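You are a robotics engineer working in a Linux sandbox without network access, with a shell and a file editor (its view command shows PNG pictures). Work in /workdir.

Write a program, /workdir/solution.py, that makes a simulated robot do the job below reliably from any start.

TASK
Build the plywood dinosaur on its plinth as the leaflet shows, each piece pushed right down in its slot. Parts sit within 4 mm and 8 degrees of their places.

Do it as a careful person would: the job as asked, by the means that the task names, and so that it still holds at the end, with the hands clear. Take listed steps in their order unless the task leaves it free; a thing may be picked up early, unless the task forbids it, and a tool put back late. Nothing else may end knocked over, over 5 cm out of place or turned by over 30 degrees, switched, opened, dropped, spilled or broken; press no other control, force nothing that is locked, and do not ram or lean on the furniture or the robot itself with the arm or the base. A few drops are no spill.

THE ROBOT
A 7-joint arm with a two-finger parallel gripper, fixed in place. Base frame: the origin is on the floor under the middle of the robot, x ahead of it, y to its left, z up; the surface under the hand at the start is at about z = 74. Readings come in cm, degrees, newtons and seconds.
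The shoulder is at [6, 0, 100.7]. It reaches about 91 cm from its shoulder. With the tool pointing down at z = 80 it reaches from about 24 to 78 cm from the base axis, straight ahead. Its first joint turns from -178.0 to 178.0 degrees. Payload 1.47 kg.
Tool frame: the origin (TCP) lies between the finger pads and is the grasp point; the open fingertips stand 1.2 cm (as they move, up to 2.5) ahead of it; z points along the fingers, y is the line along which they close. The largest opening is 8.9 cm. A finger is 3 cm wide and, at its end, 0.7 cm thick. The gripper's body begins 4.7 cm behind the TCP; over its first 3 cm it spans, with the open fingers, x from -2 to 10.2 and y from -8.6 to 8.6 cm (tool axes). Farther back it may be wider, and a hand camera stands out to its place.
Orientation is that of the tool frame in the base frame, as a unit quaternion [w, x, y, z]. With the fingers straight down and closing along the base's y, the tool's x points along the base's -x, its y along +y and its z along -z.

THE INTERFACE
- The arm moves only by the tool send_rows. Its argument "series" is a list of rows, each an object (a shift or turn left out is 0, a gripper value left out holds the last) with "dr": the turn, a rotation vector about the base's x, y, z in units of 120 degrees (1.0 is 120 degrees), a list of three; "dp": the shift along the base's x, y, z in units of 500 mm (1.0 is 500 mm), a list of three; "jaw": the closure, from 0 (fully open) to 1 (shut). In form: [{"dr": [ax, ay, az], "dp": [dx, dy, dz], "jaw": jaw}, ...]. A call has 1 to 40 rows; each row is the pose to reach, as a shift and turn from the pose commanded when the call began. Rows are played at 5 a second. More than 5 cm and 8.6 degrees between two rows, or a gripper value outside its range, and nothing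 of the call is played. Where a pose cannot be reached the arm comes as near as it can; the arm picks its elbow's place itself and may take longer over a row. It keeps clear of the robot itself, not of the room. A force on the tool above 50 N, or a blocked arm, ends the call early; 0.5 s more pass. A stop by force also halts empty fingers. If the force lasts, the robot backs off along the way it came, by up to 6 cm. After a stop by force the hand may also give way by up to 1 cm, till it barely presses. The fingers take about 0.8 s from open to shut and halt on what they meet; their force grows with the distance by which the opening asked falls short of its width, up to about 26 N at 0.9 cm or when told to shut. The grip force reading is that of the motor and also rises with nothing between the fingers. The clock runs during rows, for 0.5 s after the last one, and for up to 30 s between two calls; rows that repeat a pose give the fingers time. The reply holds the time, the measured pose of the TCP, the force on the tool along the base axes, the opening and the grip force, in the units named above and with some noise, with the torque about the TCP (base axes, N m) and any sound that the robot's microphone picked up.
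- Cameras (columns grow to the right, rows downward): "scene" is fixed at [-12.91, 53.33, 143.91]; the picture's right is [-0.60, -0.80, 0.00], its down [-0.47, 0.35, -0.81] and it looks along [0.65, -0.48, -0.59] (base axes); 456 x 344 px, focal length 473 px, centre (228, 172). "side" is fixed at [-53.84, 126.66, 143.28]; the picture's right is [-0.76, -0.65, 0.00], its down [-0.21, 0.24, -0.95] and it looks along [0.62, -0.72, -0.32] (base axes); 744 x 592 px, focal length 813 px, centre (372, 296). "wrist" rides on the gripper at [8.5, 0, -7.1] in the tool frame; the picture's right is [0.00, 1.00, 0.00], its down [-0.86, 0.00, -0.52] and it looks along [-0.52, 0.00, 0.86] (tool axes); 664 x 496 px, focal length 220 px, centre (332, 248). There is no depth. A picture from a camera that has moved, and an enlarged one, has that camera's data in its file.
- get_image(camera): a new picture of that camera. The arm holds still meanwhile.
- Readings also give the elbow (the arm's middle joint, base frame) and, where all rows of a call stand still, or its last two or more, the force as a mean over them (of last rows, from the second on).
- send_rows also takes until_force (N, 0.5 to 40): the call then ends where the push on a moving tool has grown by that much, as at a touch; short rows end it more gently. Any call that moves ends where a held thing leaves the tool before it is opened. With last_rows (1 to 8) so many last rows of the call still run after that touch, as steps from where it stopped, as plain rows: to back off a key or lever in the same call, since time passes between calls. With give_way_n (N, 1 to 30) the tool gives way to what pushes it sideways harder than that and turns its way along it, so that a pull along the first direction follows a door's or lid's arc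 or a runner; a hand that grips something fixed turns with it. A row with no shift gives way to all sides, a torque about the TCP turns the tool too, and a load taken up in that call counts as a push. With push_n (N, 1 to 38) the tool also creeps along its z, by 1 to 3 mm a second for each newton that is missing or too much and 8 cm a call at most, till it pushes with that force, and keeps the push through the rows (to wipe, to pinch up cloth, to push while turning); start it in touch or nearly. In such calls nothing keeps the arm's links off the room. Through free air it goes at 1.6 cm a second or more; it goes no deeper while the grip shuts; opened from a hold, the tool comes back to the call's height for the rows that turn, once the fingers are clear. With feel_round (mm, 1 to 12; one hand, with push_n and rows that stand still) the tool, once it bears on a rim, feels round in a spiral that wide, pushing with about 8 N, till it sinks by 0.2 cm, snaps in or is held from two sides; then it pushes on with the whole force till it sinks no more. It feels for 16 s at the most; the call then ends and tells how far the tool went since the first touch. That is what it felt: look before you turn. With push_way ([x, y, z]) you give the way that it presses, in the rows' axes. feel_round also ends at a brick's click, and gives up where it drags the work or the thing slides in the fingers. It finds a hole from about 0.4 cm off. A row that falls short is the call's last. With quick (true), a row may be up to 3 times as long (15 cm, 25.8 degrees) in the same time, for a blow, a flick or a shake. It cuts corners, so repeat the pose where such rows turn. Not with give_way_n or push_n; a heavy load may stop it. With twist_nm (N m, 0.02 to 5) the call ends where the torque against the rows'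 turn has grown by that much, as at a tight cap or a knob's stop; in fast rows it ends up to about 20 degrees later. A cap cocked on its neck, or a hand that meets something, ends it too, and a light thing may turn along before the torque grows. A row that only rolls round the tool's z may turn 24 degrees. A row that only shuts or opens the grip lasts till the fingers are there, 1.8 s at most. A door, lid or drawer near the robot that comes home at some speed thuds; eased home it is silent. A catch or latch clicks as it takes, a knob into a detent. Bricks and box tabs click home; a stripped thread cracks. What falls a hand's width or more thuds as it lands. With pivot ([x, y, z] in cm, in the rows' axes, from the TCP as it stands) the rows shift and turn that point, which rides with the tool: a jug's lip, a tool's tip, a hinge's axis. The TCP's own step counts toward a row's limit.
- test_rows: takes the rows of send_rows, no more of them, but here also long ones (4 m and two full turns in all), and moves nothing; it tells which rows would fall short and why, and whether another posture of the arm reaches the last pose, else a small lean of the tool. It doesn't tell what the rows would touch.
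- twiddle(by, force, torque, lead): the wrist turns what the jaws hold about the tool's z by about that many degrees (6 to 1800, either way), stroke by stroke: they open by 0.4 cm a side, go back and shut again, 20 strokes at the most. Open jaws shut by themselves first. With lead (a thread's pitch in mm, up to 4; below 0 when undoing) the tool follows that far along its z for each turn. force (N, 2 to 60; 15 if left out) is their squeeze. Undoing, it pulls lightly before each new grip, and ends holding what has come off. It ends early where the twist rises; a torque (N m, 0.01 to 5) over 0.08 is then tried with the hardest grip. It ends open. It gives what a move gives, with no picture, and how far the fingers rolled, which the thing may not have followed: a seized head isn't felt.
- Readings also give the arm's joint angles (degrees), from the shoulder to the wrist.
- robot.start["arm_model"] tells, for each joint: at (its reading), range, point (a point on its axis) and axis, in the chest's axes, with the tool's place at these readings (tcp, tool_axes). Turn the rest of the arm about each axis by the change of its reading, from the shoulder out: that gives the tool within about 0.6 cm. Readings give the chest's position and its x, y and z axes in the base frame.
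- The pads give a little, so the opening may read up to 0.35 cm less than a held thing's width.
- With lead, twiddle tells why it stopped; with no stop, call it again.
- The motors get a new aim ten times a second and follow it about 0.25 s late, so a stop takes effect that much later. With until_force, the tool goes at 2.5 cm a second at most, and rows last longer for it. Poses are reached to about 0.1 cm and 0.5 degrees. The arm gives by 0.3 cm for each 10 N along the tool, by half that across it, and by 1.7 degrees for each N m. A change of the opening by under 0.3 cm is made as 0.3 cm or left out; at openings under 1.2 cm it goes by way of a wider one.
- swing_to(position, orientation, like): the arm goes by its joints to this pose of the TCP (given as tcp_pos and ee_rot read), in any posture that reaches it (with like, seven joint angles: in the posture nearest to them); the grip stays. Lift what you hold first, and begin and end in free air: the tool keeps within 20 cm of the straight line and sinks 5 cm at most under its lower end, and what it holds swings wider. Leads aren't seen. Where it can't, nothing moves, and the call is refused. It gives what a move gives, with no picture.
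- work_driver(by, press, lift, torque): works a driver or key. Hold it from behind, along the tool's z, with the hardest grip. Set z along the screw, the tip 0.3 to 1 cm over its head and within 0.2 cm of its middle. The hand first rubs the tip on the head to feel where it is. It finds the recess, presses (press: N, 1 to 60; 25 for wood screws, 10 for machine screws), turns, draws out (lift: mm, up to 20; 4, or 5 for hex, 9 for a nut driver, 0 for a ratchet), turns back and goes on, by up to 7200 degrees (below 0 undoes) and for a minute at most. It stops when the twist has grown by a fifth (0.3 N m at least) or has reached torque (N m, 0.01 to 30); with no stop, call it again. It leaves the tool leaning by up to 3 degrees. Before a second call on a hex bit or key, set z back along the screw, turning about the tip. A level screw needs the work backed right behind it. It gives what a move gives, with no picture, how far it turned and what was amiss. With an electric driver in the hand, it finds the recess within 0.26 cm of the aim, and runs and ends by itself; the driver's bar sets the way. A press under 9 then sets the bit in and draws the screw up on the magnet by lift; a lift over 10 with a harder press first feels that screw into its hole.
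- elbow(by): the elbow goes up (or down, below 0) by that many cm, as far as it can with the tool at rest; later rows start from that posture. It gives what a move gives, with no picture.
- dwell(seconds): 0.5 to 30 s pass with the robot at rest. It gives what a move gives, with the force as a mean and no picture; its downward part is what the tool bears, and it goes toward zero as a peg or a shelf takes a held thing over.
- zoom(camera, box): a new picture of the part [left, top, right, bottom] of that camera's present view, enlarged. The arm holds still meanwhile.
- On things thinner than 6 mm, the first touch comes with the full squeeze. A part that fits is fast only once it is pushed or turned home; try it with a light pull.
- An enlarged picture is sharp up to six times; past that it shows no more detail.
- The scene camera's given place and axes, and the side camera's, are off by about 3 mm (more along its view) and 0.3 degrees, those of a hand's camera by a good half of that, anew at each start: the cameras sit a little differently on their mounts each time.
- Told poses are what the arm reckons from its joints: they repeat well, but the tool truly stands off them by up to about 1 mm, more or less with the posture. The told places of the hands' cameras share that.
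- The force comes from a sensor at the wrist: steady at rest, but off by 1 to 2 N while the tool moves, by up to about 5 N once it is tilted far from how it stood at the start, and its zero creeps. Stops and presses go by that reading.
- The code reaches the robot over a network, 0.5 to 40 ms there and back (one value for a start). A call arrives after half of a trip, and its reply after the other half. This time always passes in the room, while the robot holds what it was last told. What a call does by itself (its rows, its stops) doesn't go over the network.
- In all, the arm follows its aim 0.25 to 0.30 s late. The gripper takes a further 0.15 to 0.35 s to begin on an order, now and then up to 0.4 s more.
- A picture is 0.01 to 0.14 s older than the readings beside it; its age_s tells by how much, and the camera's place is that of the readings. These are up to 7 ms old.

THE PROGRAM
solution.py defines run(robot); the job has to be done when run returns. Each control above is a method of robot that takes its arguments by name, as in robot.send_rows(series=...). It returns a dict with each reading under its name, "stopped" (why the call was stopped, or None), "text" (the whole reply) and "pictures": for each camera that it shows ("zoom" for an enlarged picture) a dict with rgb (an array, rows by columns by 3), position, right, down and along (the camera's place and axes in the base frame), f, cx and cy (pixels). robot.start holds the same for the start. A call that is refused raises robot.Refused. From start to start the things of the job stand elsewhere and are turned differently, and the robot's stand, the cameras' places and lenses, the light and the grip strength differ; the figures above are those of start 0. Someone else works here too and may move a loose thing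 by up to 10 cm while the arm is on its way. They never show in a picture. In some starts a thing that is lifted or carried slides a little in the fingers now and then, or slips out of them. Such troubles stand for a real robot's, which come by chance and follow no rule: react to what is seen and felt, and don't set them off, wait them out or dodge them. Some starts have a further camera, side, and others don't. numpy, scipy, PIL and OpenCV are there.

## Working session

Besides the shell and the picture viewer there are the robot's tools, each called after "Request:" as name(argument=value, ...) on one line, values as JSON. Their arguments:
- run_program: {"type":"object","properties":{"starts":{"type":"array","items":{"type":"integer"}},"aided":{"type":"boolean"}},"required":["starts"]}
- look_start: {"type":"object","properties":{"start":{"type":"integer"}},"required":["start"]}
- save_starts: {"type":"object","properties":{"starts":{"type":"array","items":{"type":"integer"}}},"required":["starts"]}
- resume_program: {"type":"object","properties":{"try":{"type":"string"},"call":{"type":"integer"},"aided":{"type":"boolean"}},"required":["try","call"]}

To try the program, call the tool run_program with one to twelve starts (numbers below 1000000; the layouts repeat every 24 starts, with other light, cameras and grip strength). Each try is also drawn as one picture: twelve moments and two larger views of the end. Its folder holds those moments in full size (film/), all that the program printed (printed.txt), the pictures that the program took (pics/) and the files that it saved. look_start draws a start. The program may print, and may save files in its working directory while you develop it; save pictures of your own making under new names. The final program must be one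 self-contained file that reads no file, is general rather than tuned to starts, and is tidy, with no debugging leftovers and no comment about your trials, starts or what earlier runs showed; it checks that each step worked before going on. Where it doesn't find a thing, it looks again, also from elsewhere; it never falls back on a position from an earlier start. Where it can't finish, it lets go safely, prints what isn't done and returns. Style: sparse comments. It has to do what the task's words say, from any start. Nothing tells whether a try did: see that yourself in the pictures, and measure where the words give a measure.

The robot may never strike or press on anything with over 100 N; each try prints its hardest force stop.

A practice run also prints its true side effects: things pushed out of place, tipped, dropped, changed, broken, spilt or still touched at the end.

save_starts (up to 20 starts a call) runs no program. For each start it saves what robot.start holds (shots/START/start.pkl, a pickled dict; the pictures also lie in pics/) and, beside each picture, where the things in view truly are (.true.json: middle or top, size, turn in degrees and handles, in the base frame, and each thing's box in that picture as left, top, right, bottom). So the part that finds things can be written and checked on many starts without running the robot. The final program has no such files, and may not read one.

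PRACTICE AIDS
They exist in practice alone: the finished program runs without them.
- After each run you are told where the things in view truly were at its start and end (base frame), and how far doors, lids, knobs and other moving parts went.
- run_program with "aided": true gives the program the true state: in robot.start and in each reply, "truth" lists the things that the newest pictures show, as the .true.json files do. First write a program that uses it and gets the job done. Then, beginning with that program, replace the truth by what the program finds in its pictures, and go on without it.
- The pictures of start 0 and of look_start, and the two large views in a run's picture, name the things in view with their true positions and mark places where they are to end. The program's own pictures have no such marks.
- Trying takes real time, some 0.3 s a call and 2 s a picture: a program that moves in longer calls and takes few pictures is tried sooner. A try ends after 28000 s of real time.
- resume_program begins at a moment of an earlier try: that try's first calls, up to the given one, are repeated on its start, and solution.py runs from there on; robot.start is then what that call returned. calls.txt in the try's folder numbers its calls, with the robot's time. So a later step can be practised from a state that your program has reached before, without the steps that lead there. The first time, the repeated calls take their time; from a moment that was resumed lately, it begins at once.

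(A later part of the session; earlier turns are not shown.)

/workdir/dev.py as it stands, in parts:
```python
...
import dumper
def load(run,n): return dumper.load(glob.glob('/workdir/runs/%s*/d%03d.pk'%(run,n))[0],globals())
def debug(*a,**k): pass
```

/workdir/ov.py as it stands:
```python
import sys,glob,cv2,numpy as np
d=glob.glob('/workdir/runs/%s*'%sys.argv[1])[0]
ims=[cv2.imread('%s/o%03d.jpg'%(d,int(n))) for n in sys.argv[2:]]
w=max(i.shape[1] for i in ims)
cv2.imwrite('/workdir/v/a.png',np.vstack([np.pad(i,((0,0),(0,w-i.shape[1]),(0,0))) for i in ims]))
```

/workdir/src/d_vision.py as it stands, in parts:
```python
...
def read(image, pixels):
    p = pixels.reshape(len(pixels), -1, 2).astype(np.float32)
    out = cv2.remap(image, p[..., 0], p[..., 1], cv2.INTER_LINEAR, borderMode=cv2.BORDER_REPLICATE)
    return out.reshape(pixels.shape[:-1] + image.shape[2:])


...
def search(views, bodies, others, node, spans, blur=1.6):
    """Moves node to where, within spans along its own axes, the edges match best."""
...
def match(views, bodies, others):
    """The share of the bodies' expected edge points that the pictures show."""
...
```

```bash
cd /workdir; cat > lg.sh <<'E'
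#!/bin/sh
# lg.sh RUNDIR : compact log without plain moves
grep -v -E "candidate|play [0-9]+ \{\} .*None $" /workdir/runs/$1/log.txt | grep -v -E "play.*(None|[0-9]) *$" | grep -v "play.*until_force" | sed -e 's/: the force.*//' -e 's/np.float64//g' -e 's/array//g' -e 's/\[ */[/g' -e 's/  */ /g' -e 's/\([[ -]\)0\./\1./g' -e 's/ *\]/]/g' | cut -d' ' -f3- | cut -c1-190
E
sh lg.sh 017_start1
```

```text
calibrated table 73.97 ['scene', 'wrist', 'side'] 
match [.7, .78, .62, .76, .69, .58] [001]
===== wide leg 
rehearsed rib rack 20.0 
best shift 6.0 ['head', 'rib rack'] [-.77 -4.04 .] 
take head [. . .3] [. -. -1.] [54.87 77.86 76.77 157.07 . -. .] 
fit hold [. . . . . .] root [.11 -.05 .18 .02] piece [.11 -.05 .18 -.01 -. .02] [.83 .76 .94 .91 .83 .76 .94 .91] [002]
slid [-.8 -4.05 .01] [-.1 .2 .3] 
now off by [-.98 -4.27 .15] [.83 .75 .94 .91 .83 .75 .94 .91] [003]
take small rib [. . 3.9] [. . -1.] [65.66 78.31 81.17 55.58 . . .] 
fit hold [. . . . . .] root [-.11 -.04 .05 .03] piece [.02 -.01 -. -.15 .14 -.06] [.9 .84 .79 .84 .91 .84 .88 .83] [004]
slid [-.78 -3.98 .03] [.8 3. 1.5] 
now off by [-1.15 -3.78 .01] [.88 .84 .78 .83 .9 .86 .9 .83] [005]
rehearsed rib rack 5.5 
rehearsed plate rack 4.2 
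take wide leg [-.5 . 5.3] [-.31 . -.95] [72.77 72.66 82.48 61. .1 -18.04 .] 
fit hold [. . . . . .] root [-. .04 .03 .] piece [-. -. -.01 -. -. -.06] [.79 .79 .56 .84 .85 .88 .67 .8] [006]
fit hold [.14 -.01 -.33 .21 1.3 -.11] root [-.01 -.05 .01 -.08] piece [. . . . . .] [.8 .89 .24 .77 .86 .79 .9 .69] [007]
over [.03 .04 -.01 -.15 -.04 .08] 
gap [.05 .03 .99] [-.1 -.2 .1] 
wiggled .14 [.07 .02 .68] [-1. .5 .2] 
gap [.04 .01 .04] [-.5 . .4] 
fit hold [. . . . . .] root [-. . . .01] piece [.02 . .03 -.02 .05 -.02] [.86 .85 .45 .74 .84 .82 .86 .74] [008]
seated [('wide leg', ([.03, .06]))] 
===== narrow leg 
take narrow leg [. . 5.5] [-.59 . -.81] [78.28 79.19 82.35 54.33 .02 -36.06 .] 
fit hold [. . . . . .] root [.05 -.04 .01 -.06] piece [-.01 -. . -.12 .01 .05] [.77 .79 .44 .81 .85 .88 .7 .85] [009]
fit hold [.2 -.02 -.03 .23 .13 -.2] root [.02 -.02 .02 .05] piece [. . . . . .] [.81 .95 .16 .77 .91 .81 .9 .68] [010]
over [.02 .02 .06 -.09 .29 .02] 
gap [.02 .01 1.01] [-.4 .2 .1] 
wiggled .14 [.03 -.02 .7] [-1.1 .8 -.5] 
gap [-.01 -.01 .03] [-.4 .2 .7] 
fit hold [. . . . . .] root [.02 . .02 .] piece [.04 .01 .01 .04 -.06 -.02] [.9 .91 .44 .75 .83 .85 .8 .71] [011]
seated [('narrow leg', ([.04, .08]))] 
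===== fern 
take fern [. . 3.1] [. -. -1.] [69.93 24.86 80.47 -85.42 -. -. .] 
fit hold [. . . . . .] root [-.02 .01 .04 -.07] piece [-. .02 .01 .13 -.15 .03] [.86 .75 .79 .81 .85 .86 .85 .85] [012]
fit hold [-.03 .08 -.39 -.14 -.35 -.06] root [-.06 .02 -.02 .11] piece [. . . . . .] [.8 .69 .47 .72 .72 .82 .8 .68] [013]
over [-.07 -.05 .02 .02 .18 -.28] 
gap [.01 .02 1.04] [.1 . .2] 
wiggled .14 [. -. .8] [-.1 .6 .2] 
gap [. -.01 .05] [.5 -.1 .5] 
fit hold [. . . . . .] root [-.01 .02 .01 -.13] piece [.01 -. .03 -.12 .01 .46] [.88 .7 .83 .76 .84 .81 .89 .72] [014]
seated [('fern', ([.03, .47]))] 
===== backbone 
take backbone [1. . 5.7] [. . -1.] [39.39 55.28 83.07 77.31 . . .] 
fit hold [. . . . . .] root [-.1 .02 .06 .01] piece [.11 .01 .02 .11 -.02 -.06] [.92 .76 .63 .78 .94 .8 .59 .78] [015]
fit hold [.11 -.11 -.02 .21 -.27 -.] root [.03 -.02 -.01 .1] piece [. . . . . .] [.82 .85 .55 .74 .86 .79 .81 .78] [016]
over [-.03 .04 .03 -.07 .06 -.01] 
gap [. .03 .02] [. -.2 1.4] 
fit hold [. . . . . .] root [.03 .02 -.02 .] piece [-.03 .03 .02 -.08 -.02 -.04] [.81 .87 .58 .74 .81 .83 .79 .78] [017]
seated [('backbone', ([.05, .09]))] 
===== head 
take head [. . 1.7] [. -. -1.] [50.67 77.89 78.33 157.56 -. -.01 .] 
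fit hold [. . . . . .] root [-.02 .02 -.04 -.01] piece [-.02 .02 -.04 -. -.03 -.01] [.88 .77 .94 .9 .88 .77 .94 .9] [018]
fit hold [-.04 -.09 -.01 .04 .12 .03] root [-.01 -.03 .04 -.16] piece [. . . . . .] [.69 .73 .84 .89 .7 .86 .37 .73] [019]
over [-.02 .04 -.01 .02 -.11 -.06] 
gap [-.01 . -.02] [.2 .1 -.1] 
fit hold [. . . . . .] root [.03 .01 .08 -.02] piece [.03 -. .02 -.14 -2.62 -.05] [.76 .76 .94 .86 .79 .82 .94 .8] [020]
seated [('head', ([.07, 2.62]))] 
===== small rib 
take small rib [2.5 . 3.7] [. . -1.] [67.05 84.57 81.04 48.88 .07 -.11 .] 
fit hold [. . . . . .] root [-.07 .01 -.02 .02] piece [.04 -.01 -.01 .02 .03 -.02] [.89 .85 .76 .74 .86 .82 .86 .84] [021]
fit hold [.18 -.03 -.04 .23 .03 -.01] root [-.06 .02 -.12 .02] piece [. . . . . .] [.86 .85 .59 .77 .85 .84 .87 .79] [022]
over [.01 . .04 -.2 .43 -.01] 
gap [.01 .04 -.01] [.2 -.2 .5] 
fit hold [. . . . . .] root [.02 -.01 .02 .] piece [. .01 -. .03 -.03 .14] [.82 .7 .7 .81 .83 .79 .8 .79] [023]
seated [('small rib', ([.01, .15]))] 
===== large rib 
take large rib [2.5 . 5.1] [. . -1.] [65.85 73.48 82.43 60.16 -.06 .05 .] 
fit hold [. . . . . .] root [.01 -.04 .01 .03] piece [. .01 -.02 -.03 -.02 .02] [.87 .81 .82 .89 .92 .88 .7 .85] [024]
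fit hold [.12 -.03 -.02 .26 .08 .03] root [-.01 .01 -.02 .05] piece [. . . . . .] [.79 .86 .7 .87 .88 .77 .8 .78] [025]
over [.01 -. -.03 -.21 .02 -.06] 
gap [.02 .1 .02] [.1 -.1 .5] 
fit hold [. . . . . .] root [-.01 -.01 .02 -.05] piece [. .02 -.01 -.01 -.06 -.] [.88 .73 .78 .9 .87 .77 .8 .81] [026]
seated [('large rib', ([.02, .06]))] 
===== large rib 
take large rib [2.5 . 4.7] [-.16 . -.99] [71.99 81.14 81.98 52.39 .03 -9.02 .] 
fit hold [. . . . . .] root [. -.04 -.01 -.09] piece [.01 .01 -.01 -.03 -.02 .03] [.85 .85 .82 .88 .92 .89 .75 .84] [027]
fit hold [.11 -.03 . .16 .16 -.07] root [-.01 . -.01 .2] piece [. . . . . .] [.85 .87 .62 .86 .87 .83 .83 .78] [028]
over [-.01 -. -. -.09 -.04 .2] 
gap [.02 .07 -.02] [-.2 -.5 2.5] 
fit hold [. . . . . .] root [.02 -. -. -.04] piece [-. .02 -.01 -.01 -.03 -.21] [.86 .67 .71 .88 .88 .8 .85 .8] [029]
seated [('large rib', ([.02, .21]))] 
===== small rib 
take small rib [2.5 . 3.7] [. . -1.] [60.12 76.46 81.01 56.94 .02 -.01 .] 
fit hold [. . . . . .] root [.01 -.02 .01 .13] piece [-.01 -.01 -. -.11 .09 .08] [.92 .85 .79 .86 .96 .81 .86 .84] [030]
fit hold [.08 -. .01 .22 -3.34 -.05] root [-.01 .05 .01 -.01] piece [. . . . . .] [.85 .79 .68 .81 .89 .82 .84 .79] [031]
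fit hold [.02 -.01 -.01 -.08 -.01 .09] root [. -.03 -.01 -.03] piece [. . . . . .] [.84 .77 .59 .73 .89 .82 .85 .79] [032]
over [.04 -.05 .05 .13 -.02 .18] 
gap [.02 .08 -.02] [.3 -.1 2.6] 
fit hold [. . . . . .] root [.01 .01 .01 -.01] piece [.01 .02 -. .03 -.06 -.21] [.91 .75 .67 .68 .88 .8 .86 .79] [033]
seated [('small rib', ([.02, .22]))] 
===== yellow plate 
take yellow plate [. . 2.7] [. -. -1.] [55.8 11.91 80.11 -72.53 .03 -.01 .] 
fit hold [. . . . . .] root [-.01 -.06 -.01 .09] piece [.01 . -. -.08 -.12 .05] [.75 .89 .86 .84 .91 .9 .89 .82] [034]
fit hold [-.03 .12 .03 -.07 -1.08 -.36] root [-.04 -.05 .02 .] piece [. . . . . .] [.76 .75 .7 .79 .87 .77 .91 .81] [035]
over [.04 .02 .01 -.09 .06 .] 
gap [-.02 .02 -.06] [-.4 -.2 2.7] 
fit hold [. . . . . .] root [.09 .01 .01 .01] piece [.02 .01 -.01 .12 -.12 .01] [.9 .79 .86 .79 .91 .79 .9 .81] [036]
seated [('yellow plate', ([.02, .17]))] 
===== yellow plate 
take yellow plate [. . 2.7] [. -. -1.] [59.38 20.43 80.12 -80.87 .25 . .] 
fit hold [. . . . . .] root [.02 -.05 -.01 -.16] piece [.01 -. -. -.13 -.13 -.18] [.84 .57 .87 .89 .9 .84 .88 .84] [037]
fit hold [.01 .1 -. -.29 .91 -.17] root [-.03 -.01 -.04 .01] piece [. . . . . .] [.81 .72 .74 .82 .88 .78 .91 .79] [038]
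over [.03 -. -.02 .04 .15 .01] 
gap [.03 .03 -.08] [.5 .4 2.6] 
fit hold [. . . . . .] root [. -. .02 -.02] piece [.01 -.02 .01 -.65 .15 -.24] [.54 .72 .84 .86 .85 .77 .88 .81] [039]
seated [('yellow plate', ([.02, .71]))] 
===== orange plate 
take orange plate [. . 2.7] [. -. -1.] [60.96 13.44 80.1 -73.95 .08 -.13 .] 
fit hold [. . . . . .] root [-.01 -.01 -.02 -.08] piece [-.02 . . -.15 .19 .06] [.87 .76 .81 .87 .85 .88 .79 .82] [040]
fit hold [-.01 .08 .04 .25 -.33 .1] root [-.02 .01 -.02 -.] piece [. . . . . .] [.66 .88 .64 .88 .83 .76 .93 .8] [041]
over [-. -.03 .01 .03 .09 .05] 
gap [.02 .01 -.05] [-.3 -.4 2.4] 
fit hold [. . . . . .] root [-.04 -.01 .01 -.04] piece [-.01 -.01 -.03 .23 -.3 -.01] [.46 .89 .76 .83 .84 .78 .83 .8] [042]
seated [('orange plate', ([.05, .38]))] 
===== orange plate 
take orange plate [. . 2.7] [. -. -1.] [53.92 19.54 80.09 -80.41 -.06 -.06 .] 
fit hold [. . . . . .] root [.04 -.04 .02 -.08] piece [-.01 .01 -. .13 -.09 .14] [.82 .84 .8 .89 .91 .88 .8 .83] [043]
fit hold [-.02 .08 .1 -.02 .24 .09] root [-.01 .01 . .04] piece [. . . . . .] [.69 .77 .63 .89 .88 .77 .88 .8] [044]
over [-.01 .1 .07 -.17 .17 -.21] 
gap [.05 .02 -.05] [.4 .1 1.9] 
fit hold [. . . . . .] root [.01 -.01 -.02 .02] piece [.05 .01 .05 -.39 .11 .11] [.51 .78 .73 .89 .84 .84 .86 .86] [045]
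seated [('orange plate', ([.08, .42]))] 
===== orange plate 
take orange plate [. . 2.7] [. -. -1.] [64.75 21.15 80.11 -81.84 -.05 -.28 .] 
fit hold [. . . . . .] root [-.05 -.02 -.04 .05] piece [-.01 -. -. -.01 .13 -.13] [.92 .76 .8 .91 .9 .88 .79 .84] [046]
fit hold [.02 .06 -.05 .07 .09 .07] root [-.02 .04 -. -.1] piece [. . . . . .] [.56 .89 .62 .89 .87 .79 .77 .8] [047]
over [-.03 -.02 -.03 .01 -.19 .13] 
gap [.09 .05 -.] [. -.1 .5] 
fit hold [. . . . . .] root [.01 . .03 -.02] piece [-. -. -.01 -.02 -.18 -.11] [.76 .9 .72 .84 .84 .8 .78 .8] [048]
seated [('orange plate', ([.02, .21]))] 
===== orange plate 
take orange plate [1. . 2.7] [. -. -1.] [58.65 26.72 80.07 -87.55 -.05 .09 .] 
fit hold [. . . . . .] root [-.01 -.07 .03 -.04] piece [. .01 -. . .04 .] [.94 .77 .8 .89 .89 .79 .89 .84] [049]
fit hold [.02 .11 .03 -.15 .1 .09] root [-. .01 -.03 .05] piece [. . . . . .] [.82 .75 .35 .89 .82 .81 .8 .8] [050]
over [-.01 -.02 .08 .14 -.16 -.25] 
gap [.06 -.01 -.08] [.3 .5 2.3] 
fit hold [. . . . . .] root [.03 -.03 .01 .04] piece [.02 .01 .05 -.42 .29 .41] [.42 .71 .73 .87 .8 .83 .78 .84] [051]
seated [('orange plate', ([.07, .66]))] 
===== yellow plate 
take yellow plate [. . 2.7] [. -. -1.] [64.04 27.84 80.08 -88.74 -.19 -.27 .] 
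fit hold [. . . . . .] root [.02 -.03 .01 .11] piece [-. . -. -.05 -.02 .02] [.75 .74 .84 .89 .97 .91 .83 .86] [052]
fit hold [.02 .11 .02 -.11 .27 -.22] root [-.03 .04 -. -.07] piece [. . . . . .] [.89 .86 .66 .82 .81 .82 .68 .79] [053]
over [-.04 -.03 -.01 .22 -. .1] 
gap [-.02 .06 -.03] [-.1 -.4 .6] 
fit hold [. . . . . .] root [-.02 -.01 .02 .02] piece [.02 .01 -.02 .04 -.19 .28] [.64 .77 .83 .81 .81 .81 .77 .79] [054]
seated [('yellow plate', ([.03, .34]))] 
===== yellow plate 
take yellow plate [.5 . 2.7] [. -. -1.] [53.01 26.99 80.1 -87.74 .11 -.26 .] 
fit hold [. . . . . .] root [.02 -.04 .01 .12] piece [. -.01 . -.14 -.11 .02] [.8 .68 .87 .82 .98 .84 .87 .81] [055]
fit hold [-. .09 -.14 -.37 .54 -.2] root [.01 . -.03 .01] piece [. . . . . .] [.78 .91 .53 .87 .84 .84 .74 .85] [056]
over [.02 -.02 .02 .07 .06 .24] 
gap [.02 -.06 -.04] [.4 .1 1.8] 
fit hold [. . . . . .] root [-.03 -.02 .02 .01] piece [.02 .02 .02 -.24 -.25 .22] [.52 .79 .83 .87 .86 .86 .76 .85] [057]
seated [('yellow plate', ([.03, .41]))] 
===== tail spikes 
take tail spikes [. . 2.7] [. -. -1.] [66.06 14.69 80.12 -74.78 .19 -.06 .] 
fit hold [. . . . . .] root [-.04 -. -.02 .09] piece [.01 .01 -.01 -.25 -.05 -.34] [.86 .75 .85 .82 .93 .85 .77 .8] [058]
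fit hold [-.11 .04 .05 .1 .18 -.12] root [.03 .05 -.04 -.03] piece [. . . . . .] [.92 .66 .58 .85 .89 .84 .75 .75] [059]
over [.02 -.03 -.11 -.2 .19 -.4] 
gap [.01 .03 .78] [.1 . .] 
wiggled .14 [.02 -.02 .66] [.1 -.3 .2] 
gap [.02 -.02 .] [.1 -.1 .5] 
fit hold [. . . . . .] root [.03 -.01 .02 .02] piece [. -.01 .01 .04 -. .37] [.84 .72 .87 .84 .9 .82 .78 .76] [060]
seated [('tail spikes', ([.02, .37]))] 
===== tail spikes 
take tail spikes [.5 . 2.7] [.16 -. -.99] [70.66 18.74 80.05 -79.17 -.12 -8.83 .] 
fit hold [. . . . . .] root [.01 -.04 -. -.15] piece [.03 -.01 . .05 -.13 -.01] [.86 .8 .85 .86 .88 .9 .71 .87] [061]
fit hold [-.14 .05 .06 .16 . -.06] root [-.02 . -.02 -.06] piece [. . . . . .] [.85 .69 .47 .86 .92 .82 .84 .77] [062]
over [.02 -.07 -. -.25 .24 .02] 
gap [-.06 .02 .07] [. -.1 .] 
fit hold [. . . . . .] root [-.01 .02 .02 .] piece [-.02 -.02 . .02 -.03 .05] [.9 .79 .85 .86 .91 .81 .9 .79] [063]
seated [('tail spikes', ([.03, .06]))] 
```

```bash
cd /workdir && cat > sm.py <<'E'
"""sm.py RUN... : anomalies only"""
import sys,re,glob,os,numpy as np
num=lambda s:np.array([float(x) for x in re.findall(r'-?\d*\.\d*(?:e-?\d+)?|-?\d+',s) if re.search(r'\d',x)])
for pat in sys.argv[1:]:
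  for d in sorted(glob.glob('/workdir/runs/%s*'%pat)):
    L=open(d+'/log.txt').read().split('\n'); out=[]; cur=''; n=0; lowp=1; lowg=1
    for l in L:
        t=l[:5]; l=l[6:].strip()
        if l.startswith('====='): n+=1; cur='%d.%s'%(n,l[6:].split()[0][:4]+l.split()[-1][0]); continue
        if l.startswith('fit hold'):
            v=re.findall(r'\[([^\]]*)\]',l); h,r,p,s=[num(x) for x in v[:4]]; k=len(s)//4
            a=[]
            if np.abs(h[:3]).max()>.25 or np.abs(h[3:]).max()>2: a.append('hold%s'%np.round(h[[0,1,2,4]],1).tolist())
            if np.abs(r[:3]).max()>.25 or abs(r[3])>1: a.append('root%s'%np.round(r,1).tolist())
            if np.abs(p[:3]).max()>.2 or (np.abs(p[3:]).max()>2 and 'head' not in cur): a.append('piece%s'%np.round(p,1).tolist())
            if s[:k].mean()<.55 or s[2*k]<.55: a.append('low%s'%s.tolist())
            if a: out.append('%s %s #%s'%(cur,' '.join(a),v[-1]))
        elif l.startswith('wiggled'):
            v=num(l); out.append('%s w%.2f@%.2f F%.1f'%(cur,v[0],v[3],v[6]))
        elif l.startswith('seated'):
            m=re.findall(r"'([a-z ]+)', array\(\[([^\]]*)\]",l)
            bad=[(k,num(x).tolist()) for k,x in m if num(x)[0]>.15 or num(x)[1]>4 or len(m)>1]
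            if bad: out.append('%s seated %s'%(cur,bad))
        elif l.startswith('play'):
            if not l.endswith('None') and 'until_force' not in l: out.append(cur+' '+re.sub(' +',' ',l)[:260])
        elif re.match('[A-Z]{3}|best shift|slid|calib',l): out.append(cur+' '+re.sub(' +',' ',l)[:150])
        if l: cpu=t
    print('==',os.path.basename(d),'steps',n,'cpu',cpu,'real %.0f'%(os.path.getmtime(d+'/log.txt')-os.path.getmtime(d+'/o001.jpg')))
    print('; '.join(out))
E
python3 sm.py 017; ls -la --time-style=full-iso runs/017_start*/{o001.jpg,log.txt,film.png}; du -sh runs; df -h /workdir | tail -1
```

```text
== 017_start1 steps 19 cpu    77 real 1316
 calibrated table 73.97 ['scene', 'wrist', 'side']; 1.widel best shift 6.0 ['head', 'rib rack'] [-0.77 -4.04 0. ]; 1.widel slid [-0.8 -4.05 0.01] [-0.1 0.2 0.3]; 1.widel slid [-0.78 -3.98 0.03] [0.8 3. 1.5]; 1.widel hold[0.1, -0.0, -0.3, 1.3] #007; 1.widel w0.14@0.68 F0.2; 2.narrl w0.14@0.70 F-0.5; 3.fernf hold[-0.0, 0.1, -0.4, -0.4] #013; 3.fernf w0.14@0.80 F0.2; 9.smalr hold[0.1, -0.0, 0.0, -3.3] #031; 18.tails w0.14@0.66 F0.2
== 017_start2 steps 19 cpu    82 real 1317
 calibrated table 73.94 ['scene', 'wrist', 'side']; 1.widel best shift 4.0 ['head', 'rib rack'] [-1.16 -4.04 0. ]; 1.widel slid [-1.17 -4.08 0.03] [ 0.5 -0.2 -0.2]; 1.widel slid [-1.11 -3.91 0.04] [0.9 3.3 0.6]; 1.widel best shift 3.8 ['plate rack'] [-2.67 -3.25 0. ]; 1.widel slid [-2.67 -3.23 0.01] [1.7 1.2 0.3]; 2.narrl w0.14@0.79 F-0.2; 3.fernf hold[-0.1, 0.0, -0.7, -0.2] #015; 3.fernf w0.14@0.75 F0.0; 4.backb hold[-0.0, 0.1, -0.2, 3.1] #019; 5.headh low[0.78, 0.86, 0.79, 0.92, 0.51, 0.9, 0.38, 0.88] #023; 8.largr w0.14@0.35 F0.6; 8.largr w0.20@0.26 F5.9; 8.largr w0.28@0.21 F5.9; 10.yellp low[0.59, 0.4, 0.88, 0.89, 0.86, 0.78, 0.86, 0.89]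 #039; 12.oranp hold[-0.3, -0.0, -0.0, 0.0] #044; 13.oranp hold[-0.3, -0.1, 0.0, 0.3] #047; 14.oranp hold[0.0, 0.0, -0.3, -0.4] #050; 14.oranp seated [('orange plate', [0.2, 0.77])]; 17.yellp low[0.24, 0.2, 0.79, 0.74, 0.8, 0.73, 0.72, 0.76] #060
-rw-r--r-- 1 agent agent 1293280 1970-01-01 00:00:00.000000000 +0000 runs/017_start1/film.png
-rw-r--r-- 1 agent agent   41747 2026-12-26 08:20:09.491410887 +0000 runs/017_start1/log.txt
-rw-r--r-- 1 agent agent  393871 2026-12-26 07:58:13.223362779 +0000 runs/017_start1/o001.jpg
-rw-r--r-- 1 agent agent 1375230 1970-01-01 00:00:00.000000000 +0000 runs/017_start2/film.png
-rw-r--r-- 1 agent agent   43356 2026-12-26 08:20:10.699410931 +0000 runs/017_start2/log.txt
-rw-r--r-- 1 agent agent  383022 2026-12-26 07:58:13.453143134 +0000 runs/017_start2/o001.jpg
903M	runs
/dev/vda        252G  2.4G   79G   3% /
```

```bash
cd /workdir && sh lg.sh 017_start2 | awk '/===== large rib/{c++} c==2' | head -18;  sh lg.sh 017_start2 | grep -B3 -A4 -E "\[0(39|60|51)\]"; python3 ov.py 017_start2 39 60 23
```

```text
===== large rib 
take large rib [-2.5 . 5.1] [. . -1.] [53.6 69.19 82.33 72.58 .08 -.09 .] 
fit hold [. . . . . .] root [-.01 .03 .01 .01] piece [.01 .01 -. -.03 -.06 -.06] [.87 .84 .8 .92 .9 .87 .66 .89] [031]
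fit hold [-.24 .12 .06 -.03 .2 .07] root [-. .02 -.01 .05] piece [. . . . . .] [.87 .84 .69 .93 .87 .86 .84 .87] [032]
over [.02 .12 . .22 .01 -.] 
gap [.07 -.02 .57] [-.2 -.1 -.3] 
wiggled .14 [.11 -.06 .35] [-.6 -.5 .6] 
gap [.09 -.06 .34] [-.3 -.3 .7] 
wiggled .20 [.14 -.01 .26] [-.2 -.4 5.9] 
gap [.16 -.01 .24] [.2 .1 1.] 
wiggled .28 [.11 -.04 .21] [. . 5.9] 
gap [.12 -.09 .21] [-.1 .5 1.4] 
fit hold [. . . . . .] root [-.02 .02 . -.04] piece [.01 -.02 -.01 .05 -.09 -.15] [.89 .78 .82 .94 .87 .85 .84 .89] [033]
seated [('large rib', ([.02, .18]))] 
===== small rib 
take small rib [2.5 . 3.7] [. . -1.] [45.97 65.51 80.93 76. .08 -.18 .] 
fit hold [. . . . . .] root [-.07 .04 .06 .14] piece [.01 -. -.01 -.06 -.09 -.06] [.84 .83 .81 .87 .92 .8 .88 .88] [034]
fit hold [-.16 .1 -.09 -.01 .23 -.05] root [.01 -.01 . .01] piece [. . . . . .] [.79 .87 .68 .85 .9 .85 .87 .88] [035]
fit hold [-.19 -.07 . -.17 -.18 -.17] root [.11 .03 -. -.03] piece [. . . . . .] [.8 .89 .67 .88 .86 .79 .82 .9] [038]
over [-.05 -.03 -.03 .29 -.02 .02] 
gap [-.02 -.04 -.06] [-.2 -.4 2.2] 
fit hold [. . . . . .] root [-.03 -.04 -.03 -.01] piece [-.01 .04 -.02 1.24 -.02 -.99] [.59 .4 .88 .89 .86 .78 .86 .89] [039]
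seated [('yellow plate', ([.02, 1.59]))] 
===== yellow plate 
take yellow plate [. . 2.7] [. -. -1.] [60.62 8.15 80.07 -58.24 .08 .27 .] 
fit hold [. . . . . .] root [.01 .01 -.03 .08] piece [.02 -. -. -.1 -.17 -.15] [.9 .81 .86 .93 .89 .88 .85 .89] [040]
--
fit hold [. .04 -.34 .05 -.37 .05] root [-.05 .05 -. -.03] piece [. . . . . .] [.65 .9 .57 .9 .87 .86 .81 .87] [050]
over [.03 -. -.05 .09 -.19 .03] 
gap [.03 -.06 -.03] [-.2 -.4 .6] 
fit hold [. . . . . .] root [.04 -.02 -. -.1] piece [-.15 -.06 -.05 .15 -.54 -.52] [.4 .85 .71 .88 .85 .86 .81 .87] [051]
seated [('orange plate', ([.2 , .77]))] 
===== orange plate 
take orange plate [.5 . 2.7] [. -. -1.] [57.23 14.47 80.03 -64.74 .01 .08 .] 
fit hold [. . . . . .] root [.06 .02 .05 -.] piece [-. . -. .01 . .05] [.94 .78 .8 .91 .91 .84 .81 .91] [052]
--
fit hold [-.01 .04 .03 -. .06 .08] root [-.02 .02 -.01 -.06] piece [. . . . . .] [.86 .88 .63 .9 .83 .9 .71 .86] [059]
over [-.05 .02 .06 .02 .47 -.2] 
gap [.02 .06 -.08] [.4 . 1.9] 
fit hold [. . . . . .] root [. -.01 -.01 .02] piece [.02 .07 -.02 -1.38 -.06 .08] [.24 .2 .79 .74 .8 .73 .72 .76] [060]
seated [('yellow plate', ([.13, 1.38]))] 
===== tail spikes 
take tail spikes [. . 2.7] [. -. -1.] [69.32 5.53 80.05 -55.83 -.08 -.07 .] 
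fit hold [. . . . . .] root [.01 .06 . -.03] piece [-.04 -.01 .01 .02 .03 -.03] [.82 .84 .85 .84 .9 .92 .77 .81] [061]
```

View /workdir/v/a.png

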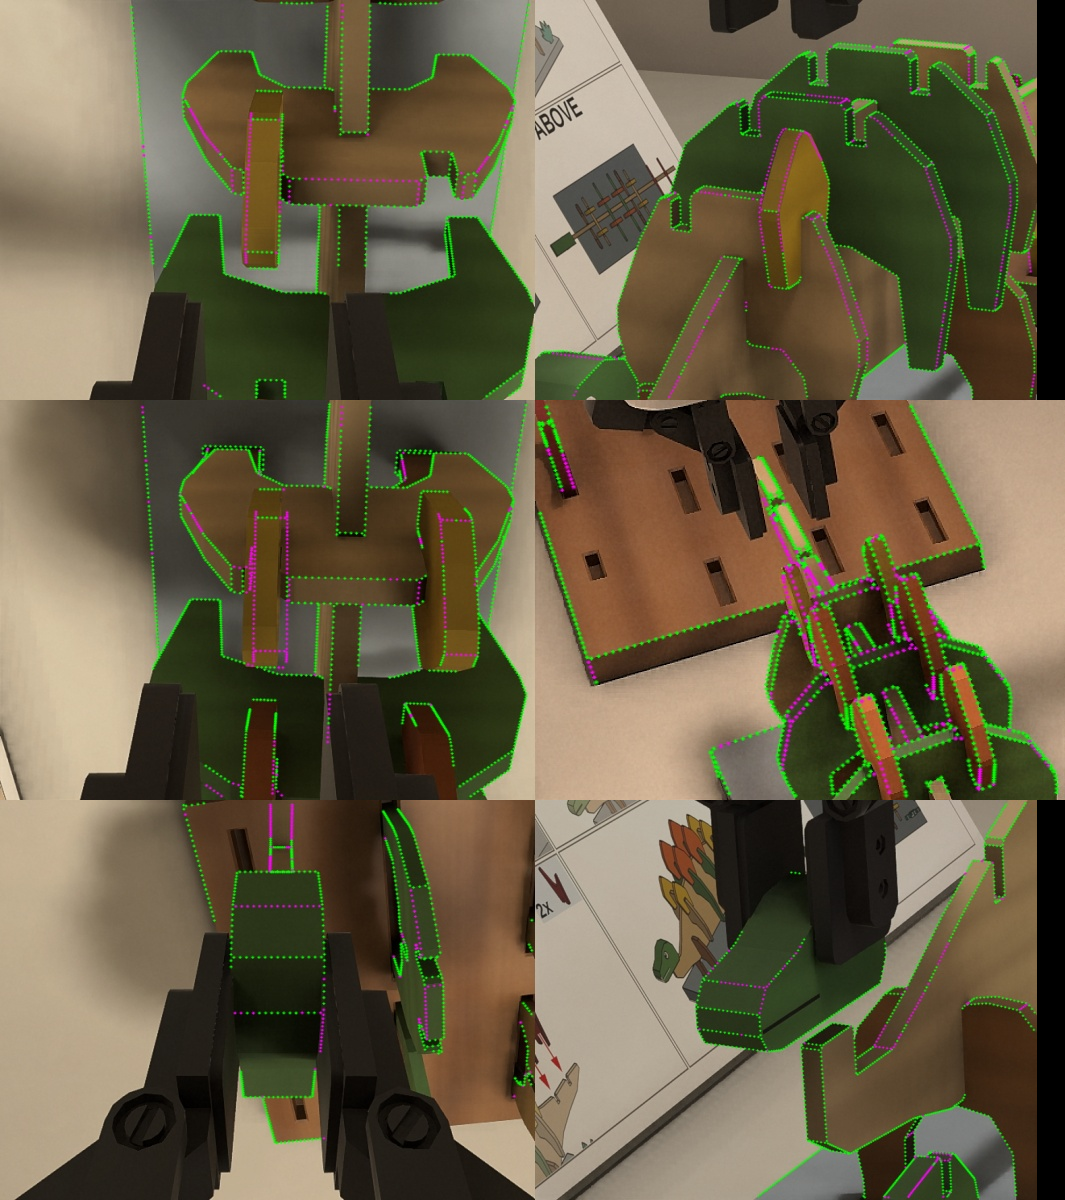

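Request:
run_program(starts=[3,6,7,8,9,10], aided=true)

```text
start 3: the program crashed; ended at 107 s after 44 calls; force stops 0; side effects: dino hind legs is still touched; picture: runs/018_start3/film.png
truly, at the start (base frame, cm): dinosaur plinth middle [50.6, 37.2, 75.0], turned 143.0 degrees; narrow leg piece middle [29.8, 71.0, 78.8], turned -43.0 degrees; wide leg piece middle [38.3, 63.2, 78.8], turned -43.0 degrees; backbone piece middle [36.8, 30.1, 79.4], turned -46.0 degrees; head piece middle [18.7, 36.1, 75.7], turned -73.0 degrees; small rib piece middle [21.4, 61.1, 78.3], turned -43.0 degrees; yellow back plate middle [58.8, 16.2, 77.1], turned -53.0 degrees; yellow back plate middle [67.7, 13.6, 77.1], turned -53.0 degrees; large rib piece middle [25.6, 66.0, 79.0], turned -43.0 degrees; orange back plate middle [63.4, 10.2, 77.7], turned -53.0 degrees; orange back plate middle [63.2, 19.5, 77.7], turned -53.0 degrees; large rib piece middle [34.1, 58.2, 79.0], turned -43.0 degrees; orange back plate middle [72.3, 7.6, 77.7], turned -53.0 degrees; orange back plate middle [72.1, 16.9, 77.7], turned -53.0 degrees; small rib piece middle [29.5, 53.6, 78.3], turned -43.0 degrees; yellow back plate middle [67.9, 4.3, 77.1], turned -53.0 degrees
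truly, at the end (base frame, cm): dinosaur plinth middle [50.6, 37.2, 75.0], turned 143.0 degrees; narrow leg piece middle [28.1, 67.7, 78.8], turned -43.0 degrees; wide leg piece middle [46.6, 40.3, 79.8], turned -127.0 degrees; backbone piece middle [36.8, 30.1, 79.4], turned -46.0 degrees; head piece middle [18.7, 36.1, 75.7], turned -73.0 degrees; small rib piece middle [19.6, 57.8, 78.3], turned -43.0 degrees; yellow back plate middle [57.7, 12.7, 77.1], turned -53.0 degrees; yellow back plate middle [66.7, 10.0, 77.1], turned -53.0 degrees; large rib piece middle [23.8, 62.8, 79.0], turned -43.0 degrees; orange back plate middle [62.3, 6.7, 77.7], turned -53.0 degrees; orange back plate middle [62.2, 16.0, 77.7], turned -53.0 degrees; large rib piece middle [32.2, 54.9, 79.0], turned -43.0 degrees; orange back plate middle [71.1, 4.0, 77.7], turned -53.0 degrees; orange back plate middle [71.1, 13.3, 77.7], turned -53.0 degrees; small rib piece middle [27.8, 50.0, 78.3], turned -43.0 degrees; yellow back plate middle [66.9, 0.4, 77.1], turned -53.0 degrees
Traceback (most recent call last):
  File "solution.py", line 1274, in run
    Job(robot).build()
    ~~~~~~~~~~~~~~~~^^
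  File "solution.py", line 1268, in build
    self.fill(seat)
    ~~~~~~~~~^^^^^^
  File "solution.py", line 1260, in fill
    return self.place(piece, seat, turn)
           ~~~~~~~~~~^^^^^^^^^^^^^^^^^^^
  File "solution.py", line 1239, in place
    if self.insert(home, seat):
       ~~~~~~~~~~~^^^^^^^^^^^^
  File "solution.py", line 1224, in insert
    radii = radii[stalled:]
            ~~~~~^^^^^^^^^^
TypeError: slice indices must be integers or None or have an __index__ method

start 6: the program crashed; ended at 77 s after 32 calls; force stops 0; side effects: dino hind legs is still touched; picture: runs/018_start6/film.png
truly, at the start (base frame, cm): dinosaur plinth middle [54.3, -0.2, 75.0], turned -97.0 degrees; narrow leg piece middle [63.0, 35.4, 78.8], turned -87.0 degrees; wide leg piece middle [63.6, 23.9, 78.8], turned -87.0 degrees; backbone piece middle [35.9, -12.6, 79.4], turned -104.0 degrees; head piece middle [38.8, 19.1, 75.7], turned 130.0 degrees; small rib piece middle [50.0, 34.1, 78.3], turned -87.0 degrees; yellow back plate middle [49.9, -28.6, 77.1], turned -104.0 degrees; yellow back plate middle [53.4, -37.2, 77.1], turned -104.0 degrees; large rib piece middle [56.5, 34.8, 79.0], turned -87.0 degrees; orange back plate middle [48.1, -35.9, 77.7], turned -104.0 degrees; orange back plate middle [55.2, -30.0, 77.7], turned -104.0 degrees; large rib piece middle [57.2, 23.2, 79.0], turned -87.0 degrees; orange back plate middle [51.6, -44.5, 77.7], turned -104.0 degrees; orange back plate middle [58.7, -38.6, 77.7], turned -104.0 degrees; small rib piece middle [50.7, 23.2, 78.3], turned -87.0 degrees; yellow back plate middle [46.2, -43.2, 77.1], turned -104.0 degrees
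truly, at the end (base frame, cm): dinosaur plinth middle [54.3, -0.2, 75.0], turned -97.0 degrees; narrow leg piece middle [59.4, 34.7, 78.8], turned -87.0 degrees; wide leg piece middle [53.8, -5.2, 78.8], turned 173.0 degrees; backbone piece middle [35.9, -12.6, 79.4], turned -104.0 degrees; head piece middle [38.8, 19.1, 75.7], turned 130.0 degrees; small rib piece middle [46.4, 33.6, 78.3], turned -87.0 degrees; yellow back plate middle [49.9, -28.6, 77.1], turned -104.0 degrees; yellow back plate middle [53.4, -37.2, 77.1], turned -104.0 degrees; large rib piece middle [52.9, 34.2, 79.0], turned -88.0 degrees; orange back plate middle [48.1, -35.9, 77.7], turned -104.0 degrees; orange back plate middle [55.2, -30.0, 77.7], turned -104.0 degrees; large rib piece middle [53.4, 22.8, 79.0], turned -87.0 degrees; orange back plate middle [51.6, -44.5, 77.7], turned -104.0 degrees; orange back plate middle [58.7, -38.6, 77.7], turned -104.0 degrees; small rib piece middle [46.9, 22.5, 78.3], turned -87.0 degrees; yellow back plate middle [46.2, -43.2, 77.1], turned -104.0 degrees
Traceback (most recent call last):
  File "solution.py", line 1274, in run
    Job(robot).build()
    ~~~~~~~~~~~~~~~~^^
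  File "solution.py", line 1268, in build
    self.fill(seat)
    ~~~~~~~~~^^^^^^
  File "solution.py", line 1260, in fill
    return self.place(piece, seat, turn)
           ~~~~~~~~~~^^^^^^^^^^^^^^^^^^^
  File "solution.py", line 1239, in place
    if self.insert(home, seat):
       ~~~~~~~~~~~^^^^^^^^^^^^
  File "solution.py", line 1224, in insert
    radii = radii[stalled:]
            ~~~~~^^^^^^^^^^
TypeError: slice indices must be integers or None or have an __index__ method

start 7: the program ran to its end; ended at 62 s after 27 calls; force stops 0; side effects: none; picture: runs/018_start7/film.png
truly, at the start (base frame, cm): dinosaur plinth middle [42.4, 38.9, 75.0], turned -45.0 degrees; narrow leg piece middle [23.9, 72.4, 78.8], turned -55.0 degrees; wide leg piece middle [30.6, 63.0, 78.8], turned -55.0 degrees; backbone piece middle [26.8, 30.2, 79.4], turned -35.0 degrees; head piece middle [4.8, 45.5, 75.7], turned 110.0 degrees; small rib piece middle [13.6, 64.5, 78.3], turned -55.0 degrees; yellow back plate middle [53.0, 17.7, 77.1], turned -57.0 degrees; yellow back plate middle [61.7, 14.3, 77.1], turned -57.0 degrees; large rib piece middle [18.7, 68.5, 79.0], turned -55.0 degrees; orange back plate middle [57.1, 11.4, 77.7], turned -57.0 degrees; orange back plate middle [57.6, 20.6, 77.7], turned -57.0 degrees; large rib piece middle [25.5, 59.0, 79.0], turned -55.0 degrees; orange back plate middle [65.7, 8.0, 77.7], turned -57.0 degrees; orange back plate middle [66.3, 17.3, 77.7], turned -57.0 degrees; small rib piece middle [20.0, 55.5, 78.3], turned -55.0 degrees; yellow back plate middle [61.1, 5.0, 77.1], turned -57.0 degrees
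truly, at the end (base frame, cm): dinosaur plinth middle [42.4, 38.9, 75.0], turned -45.0 degrees; narrow leg piece middle [21.5, 69.4, 78.8], turned -55.0 degrees; wide leg piece middle [45.4, 41.8, 76.5], turned -108.0 degrees; backbone piece middle [26.8, 30.2, 79.4], turned -35.0 degrees; head piece middle [4.8, 45.5, 75.7], turned 110.0 degrees; small rib piece middle [11.2, 61.5, 78.3], turned -55.0 degrees; yellow back plate middle [53.0, 17.7, 77.1], turned -57.0 degrees; yellow back plate middle [61.7, 14.3, 77.1], turned -57.0 degrees; large rib piece middle [16.4, 65.5, 79.0], turned -55.0 degrees; orange back plate middle [57.1, 11.4, 77.7], turned -57.0 degrees; orange back plate middle [57.6, 20.6, 77.7], turned -57.0 degrees; large rib piece middle [23.0, 56.0, 79.0], turned -55.0 degrees; orange back plate middle [65.7, 8.0, 77.7], turned -57.0 degrees; orange back plate middle [66.3, 17.3, 77.7], turned -57.0 degrees; small rib piece middle [17.7, 52.2, 78.3], turned -55.0 degrees; yellow back plate middle [61.1, 5.0, 77.1], turned -57.0 degrees
Not finished: the arm was held up on its way: stopped in row 16: the held thing left the tool; the commanded pose is now the measured one.

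start 8: the program crashed; ended at 74 s after 32 calls; force stops 0; side effects: dino hind legs is still touched; picture: runs/018_start8/film.png
truly, at the start (base frame, cm): dinosaur plinth middle [35.5, 43.5, 75.0], turned -48.0 degrees; narrow leg piece middle [12.9, 79.0, 78.8], turned -39.0 degrees; wide leg piece middle [21.9, 71.8, 78.8], turned -39.0 degrees; backbone piece middle [26.0, 27.9, 79.4], turned -40.0 degrees; head piece middle [6.7, 49.8, 75.7], turned -153.0 degrees; small rib piece middle [5.2, 68.5, 78.3], turned -39.0 degrees; yellow back plate middle [48.0, 15.6, 77.1], turned -24.0 degrees; yellow back plate middle [57.1, 17.5, 77.1], turned -24.0 degrees; large rib piece middle [9.0, 73.8, 79.0], turned -39.0 degrees; orange back plate middle [54.8, 12.5, 77.7], turned -24.0 degrees; orange back plate middle [50.2, 20.6, 77.7], turned -24.0 degrees; large rib piece middle [18.0, 66.6, 79.0], turned -39.0 degrees; orange back plate middle [63.9, 14.5, 77.7], turned -24.0 degrees; orange back plate middle [59.3, 22.6, 77.7], turned -24.0 degrees; small rib piece middle [13.8, 61.7, 78.3], turned -39.0 degrees; yellow back plate middle [61.7, 9.5, 77.1], turned -24.0 degrees
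truly, at the end (base frame, cm): dinosaur plinth middle [35.5, 43.5, 75.0], turned -48.0 degrees; narrow leg piece middle [10.1, 76.2, 78.8], turned -38.0 degrees; wide leg piece middle [38.9, 39.8, 79.6], turned -138.0 degrees; backbone piece middle [26.0, 27.9, 79.4], turned -40.0 degrees; head piece middle [6.7, 49.8, 75.7], turned -153.0 degrees; small rib piece middle [2.4, 65.7, 78.3], turned -38.0 degrees; yellow back plate middle [48.0, 15.6, 77.1], turned -24.0 degrees; yellow back plate middle [57.1, 17.5, 77.1], turned -24.0 degrees; large rib piece middle [6.3, 70.9, 79.0], turned -38.0 degrees; orange back plate middle [54.8, 12.5, 77.7], turned -24.0 degrees; orange back plate middle [50.2, 20.6, 77.7], turned -24.0 degrees; large rib piece middle [15.3, 63.8, 79.0], turned -38.0 degrees; orange back plate middle [63.9, 14.5, 77.7], turned -24.0 degrees; orange back plate middle [59.3, 22.6, 77.7], turned -24.0 degrees; small rib piece middle [11.1, 58.9, 78.3], turned -38.0 degrees; yellow back plate middle [61.7, 9.5, 77.1], turned -24.0 degrees
Traceback (most recent call last):
  File "solution.py", line 1274, in run
    Job(robot).build()
    ~~~~~~~~~~~~~~~~^^
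  File "solution.py", line 1268, in build
    self.fill(seat)
    ~~~~~~~~~^^^^^^
  File "solution.py", line 1260, in fill
    return self.place(piece, seat, turn)
           ~~~~~~~~~~^^^^^^^^^^^^^^^^^^^
  File "solution.py", line 1239, in place
    if self.insert(home, seat):
       ~~~~~~~~~~~^^^^^^^^^^^^
  File "solution.py", line 1224, in insert
    radii = radii[stalled:]
            ~~~~~^^^^^^^^^^
TypeError: slice indices must be integers or None or have an __index__ method

start 9: the program crashed; ended at 55 s after 20 calls; force stops 0; side effects: dino hind legs is still touched; picture: runs/018_start9/film.png
truly, at the start (base frame, cm): dinosaur plinth middle [53.8, 1.9, 75.0], turned -92.0 degrees; narrow leg piece middle [57.2, 38.0, 78.8], turned -83.0 degrees; wide leg piece middle [58.5, 26.5, 78.8], turned -83.0 degrees; backbone piece middle [34.3, 3.9, 79.4], turned -82.0 degrees; head piece middle [31.0, 29.6, 75.7], turned -153.0 degrees; small rib piece middle [44.4, 36.0, 78.3], turned -83.0 degrees; yellow back plate middle [41.7, -23.7, 77.1], turned -88.0 degrees; yellow back plate middle [47.5, -30.9, 77.1], turned -88.0 degrees; large rib piece middle [50.8, 37.0, 79.0], turned -83.0 degrees; orange back plate middle [42.0, -31.2, 77.7], turned -88.0 degrees; orange back plate middle [47.2, -23.5, 77.7], turned -88.0 degrees; large rib piece middle [52.1, 25.5, 79.0], turned -83.0 degrees; orange back plate middle [47.9, -38.4, 77.7], turned -88.0 degrees; orange back plate middle [53.0, -30.7, 77.7], turned -88.0 degrees; small rib piece middle [45.6, 25.1, 78.3], turned -83.0 degrees; yellow back plate middle [42.4, -38.7, 77.1], turned -88.0 degrees
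truly, at the end (base frame, cm): dinosaur plinth middle [53.8, 1.9, 75.0], turned -92.0 degrees; narrow leg piece middle [57.3, 38.0, 78.8], turned -83.0 degrees; wide leg piece middle [53.6, -3.1, 78.8], turned 178.0 degrees; backbone piece middle [34.3, 3.9, 79.4], turned -82.0 degrees; head piece middle [31.0, 29.6, 75.7], turned -153.0 degrees; small rib piece middle [44.4, 36.0, 78.3], turned -83.0 degrees; yellow back plate middle [41.7, -23.7, 77.1], turned -88.0 degrees; yellow back plate middle [47.5, -30.9, 77.1], turned -88.0 degrees; large rib piece middle [50.8, 37.0, 79.0], turned -83.0 degrees; orange back plate middle [42.0, -31.2, 77.7], turned -88.0 degrees; orange back plate middle [47.2, -23.5, 77.7], turned -88.0 degrees; large rib piece middle [52.1, 25.5, 79.0], turned -83.0 degrees; orange back plate middle [47.9, -38.4, 77.7], turned -88.0 degrees; orange back plate middle [53.0, -30.7, 77.7], turned -88.0 degrees; small rib piece middle [45.7, 25.1, 78.3], turned -83.0 degrees; yellow back plate middle [42.4, -38.7, 77.1], turned -88.0 degrees
Traceback (most recent call last):
  File "solution.py", line 1274, in run
    Job(robot).build()
    ~~~~~~~~~~~~~~~~^^
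  File "solution.py", line 1268, in build
    self.fill(seat)
    ~~~~~~~~~^^^^^^
  File "solution.py", line 1260, in fill
    return self.place(piece, seat, turn)
           ~~~~~~~~~~^^^^^^^^^^^^^^^^^^^
  File "solution.py", line 1239, in place
    if self.insert(home, seat):
       ~~~~~~~~~~~^^^^^^^^^^^^
  File "solution.py", line 1224, in insert
    radii = radii[stalled:]
            ~~~~~^^^^^^^^^^
TypeError: slice indices must be integers or None or have an __index__ method

start 10: the program crashed; ended at 84 s after 32 calls; force stops 0; side effects: dino hind legs is still touched; picture: runs/018_start10/film.png
truly, at the start (base frame, cm): dinosaur plinth middle [48.5, 27.2, 75.0], turned 129.0 degrees; narrow leg piece middle [30.9, 65.7, 78.8], turned -45.0 degrees; wide leg piece middle [38.9, 57.5, 78.8], turned -45.0 degrees; backbone piece middle [42.1, 12.4, 79.4], turned -46.0 degrees; head piece middle [25.1, 36.6, 75.7], turned 82.0 degrees; small rib piece middle [22.0, 56.2, 78.3], turned -45.0 degrees; yellow back plate middle [60.6, 8.0, 77.1], turned -58.0 degrees; yellow back plate middle [69.3, 4.6, 77.1], turned -58.0 degrees; large rib piece middle [26.4, 61.0, 79.0], turned -45.0 degrees; orange back plate middle [64.7, 1.7, 77.7], turned -58.0 degrees; orange back plate middle [65.3, 11.0, 77.7], turned -58.0 degrees; large rib piece middle [34.5, 52.8, 79.0], turned -45.0 degrees; orange back plate middle [73.3, -1.7, 77.7], turned -58.0 degrees; orange back plate middle [73.9, 7.6, 77.7], turned -58.0 degrees; small rib piece middle [29.7, 48.4, 78.3], turned -45.0 degrees; yellow back plate middle [68.7, -4.7, 77.1], turned -58.0 degrees
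truly, at the end (base frame, cm): dinosaur plinth middle [48.5, 27.2, 75.0], turned 129.0 degrees; narrow leg piece middle [30.9, 65.7, 78.8], turned -45.0 degrees; wide leg piece middle [45.3, 31.1, 78.9], turned -141.0 degrees; backbone piece middle [42.1, 12.4, 79.4], turned -46.0 degrees; head piece middle [25.1, 36.6, 75.7], turned 82.0 degrees; small rib piece middle [22.0, 56.2, 78.3], turned -45.0 degrees; yellow back plate middle [59.9, 4.0, 77.1], turned -56.0 degrees; yellow back plate middle [68.6, 0.8, 77.1], turned -56.0 degrees; large rib piece middle [26.4, 61.0, 79.0], turned -45.0 degrees; orange back plate middle [64.1, -2.3, 77.7], turned -56.0 degrees; orange back plate middle [64.4, 7.1, 77.7], turned -56.0 degrees; large rib piece middle [34.6, 52.8, 79.0], turned -45.0 degrees; orange back plate middle [72.8, -5.4, 77.7], turned -56.0 degrees; orange back plate middle [73.2, 3.9, 77.7], turned -56.0 degrees; small rib piece middle [29.8, 48.4, 78.3], turned -45.0 degrees; yellow back plate middle [68.4, -8.8, 77.2], turned -56.0 degrees
Traceback (most recent call last):
  File "solution.py", line 1274, in run
    Job(robot).build()
    ~~~~~~~~~~~~~~~~^^
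  File "solution.py", line 1268, in build
    self.fill(seat)
    ~~~~~~~~~^^^^^^
  File "solution.py", line 1260, in fill
    return self.place(piece, seat, turn)
           ~~~~~~~~~~^^^^^^^^^^^^^^^^^^^
  File "solution.py", line 1239, in place
    if self.insert(home, seat):
       ~~~~~~~~~~~^^^^^^^^^^^^
  File "solution.py", line 1224, in insert
    radii = radii[stalled:]
            ~~~~~^^^^^^^^^^
TypeError: slice indices must be integers or None or have an __index__ method
```

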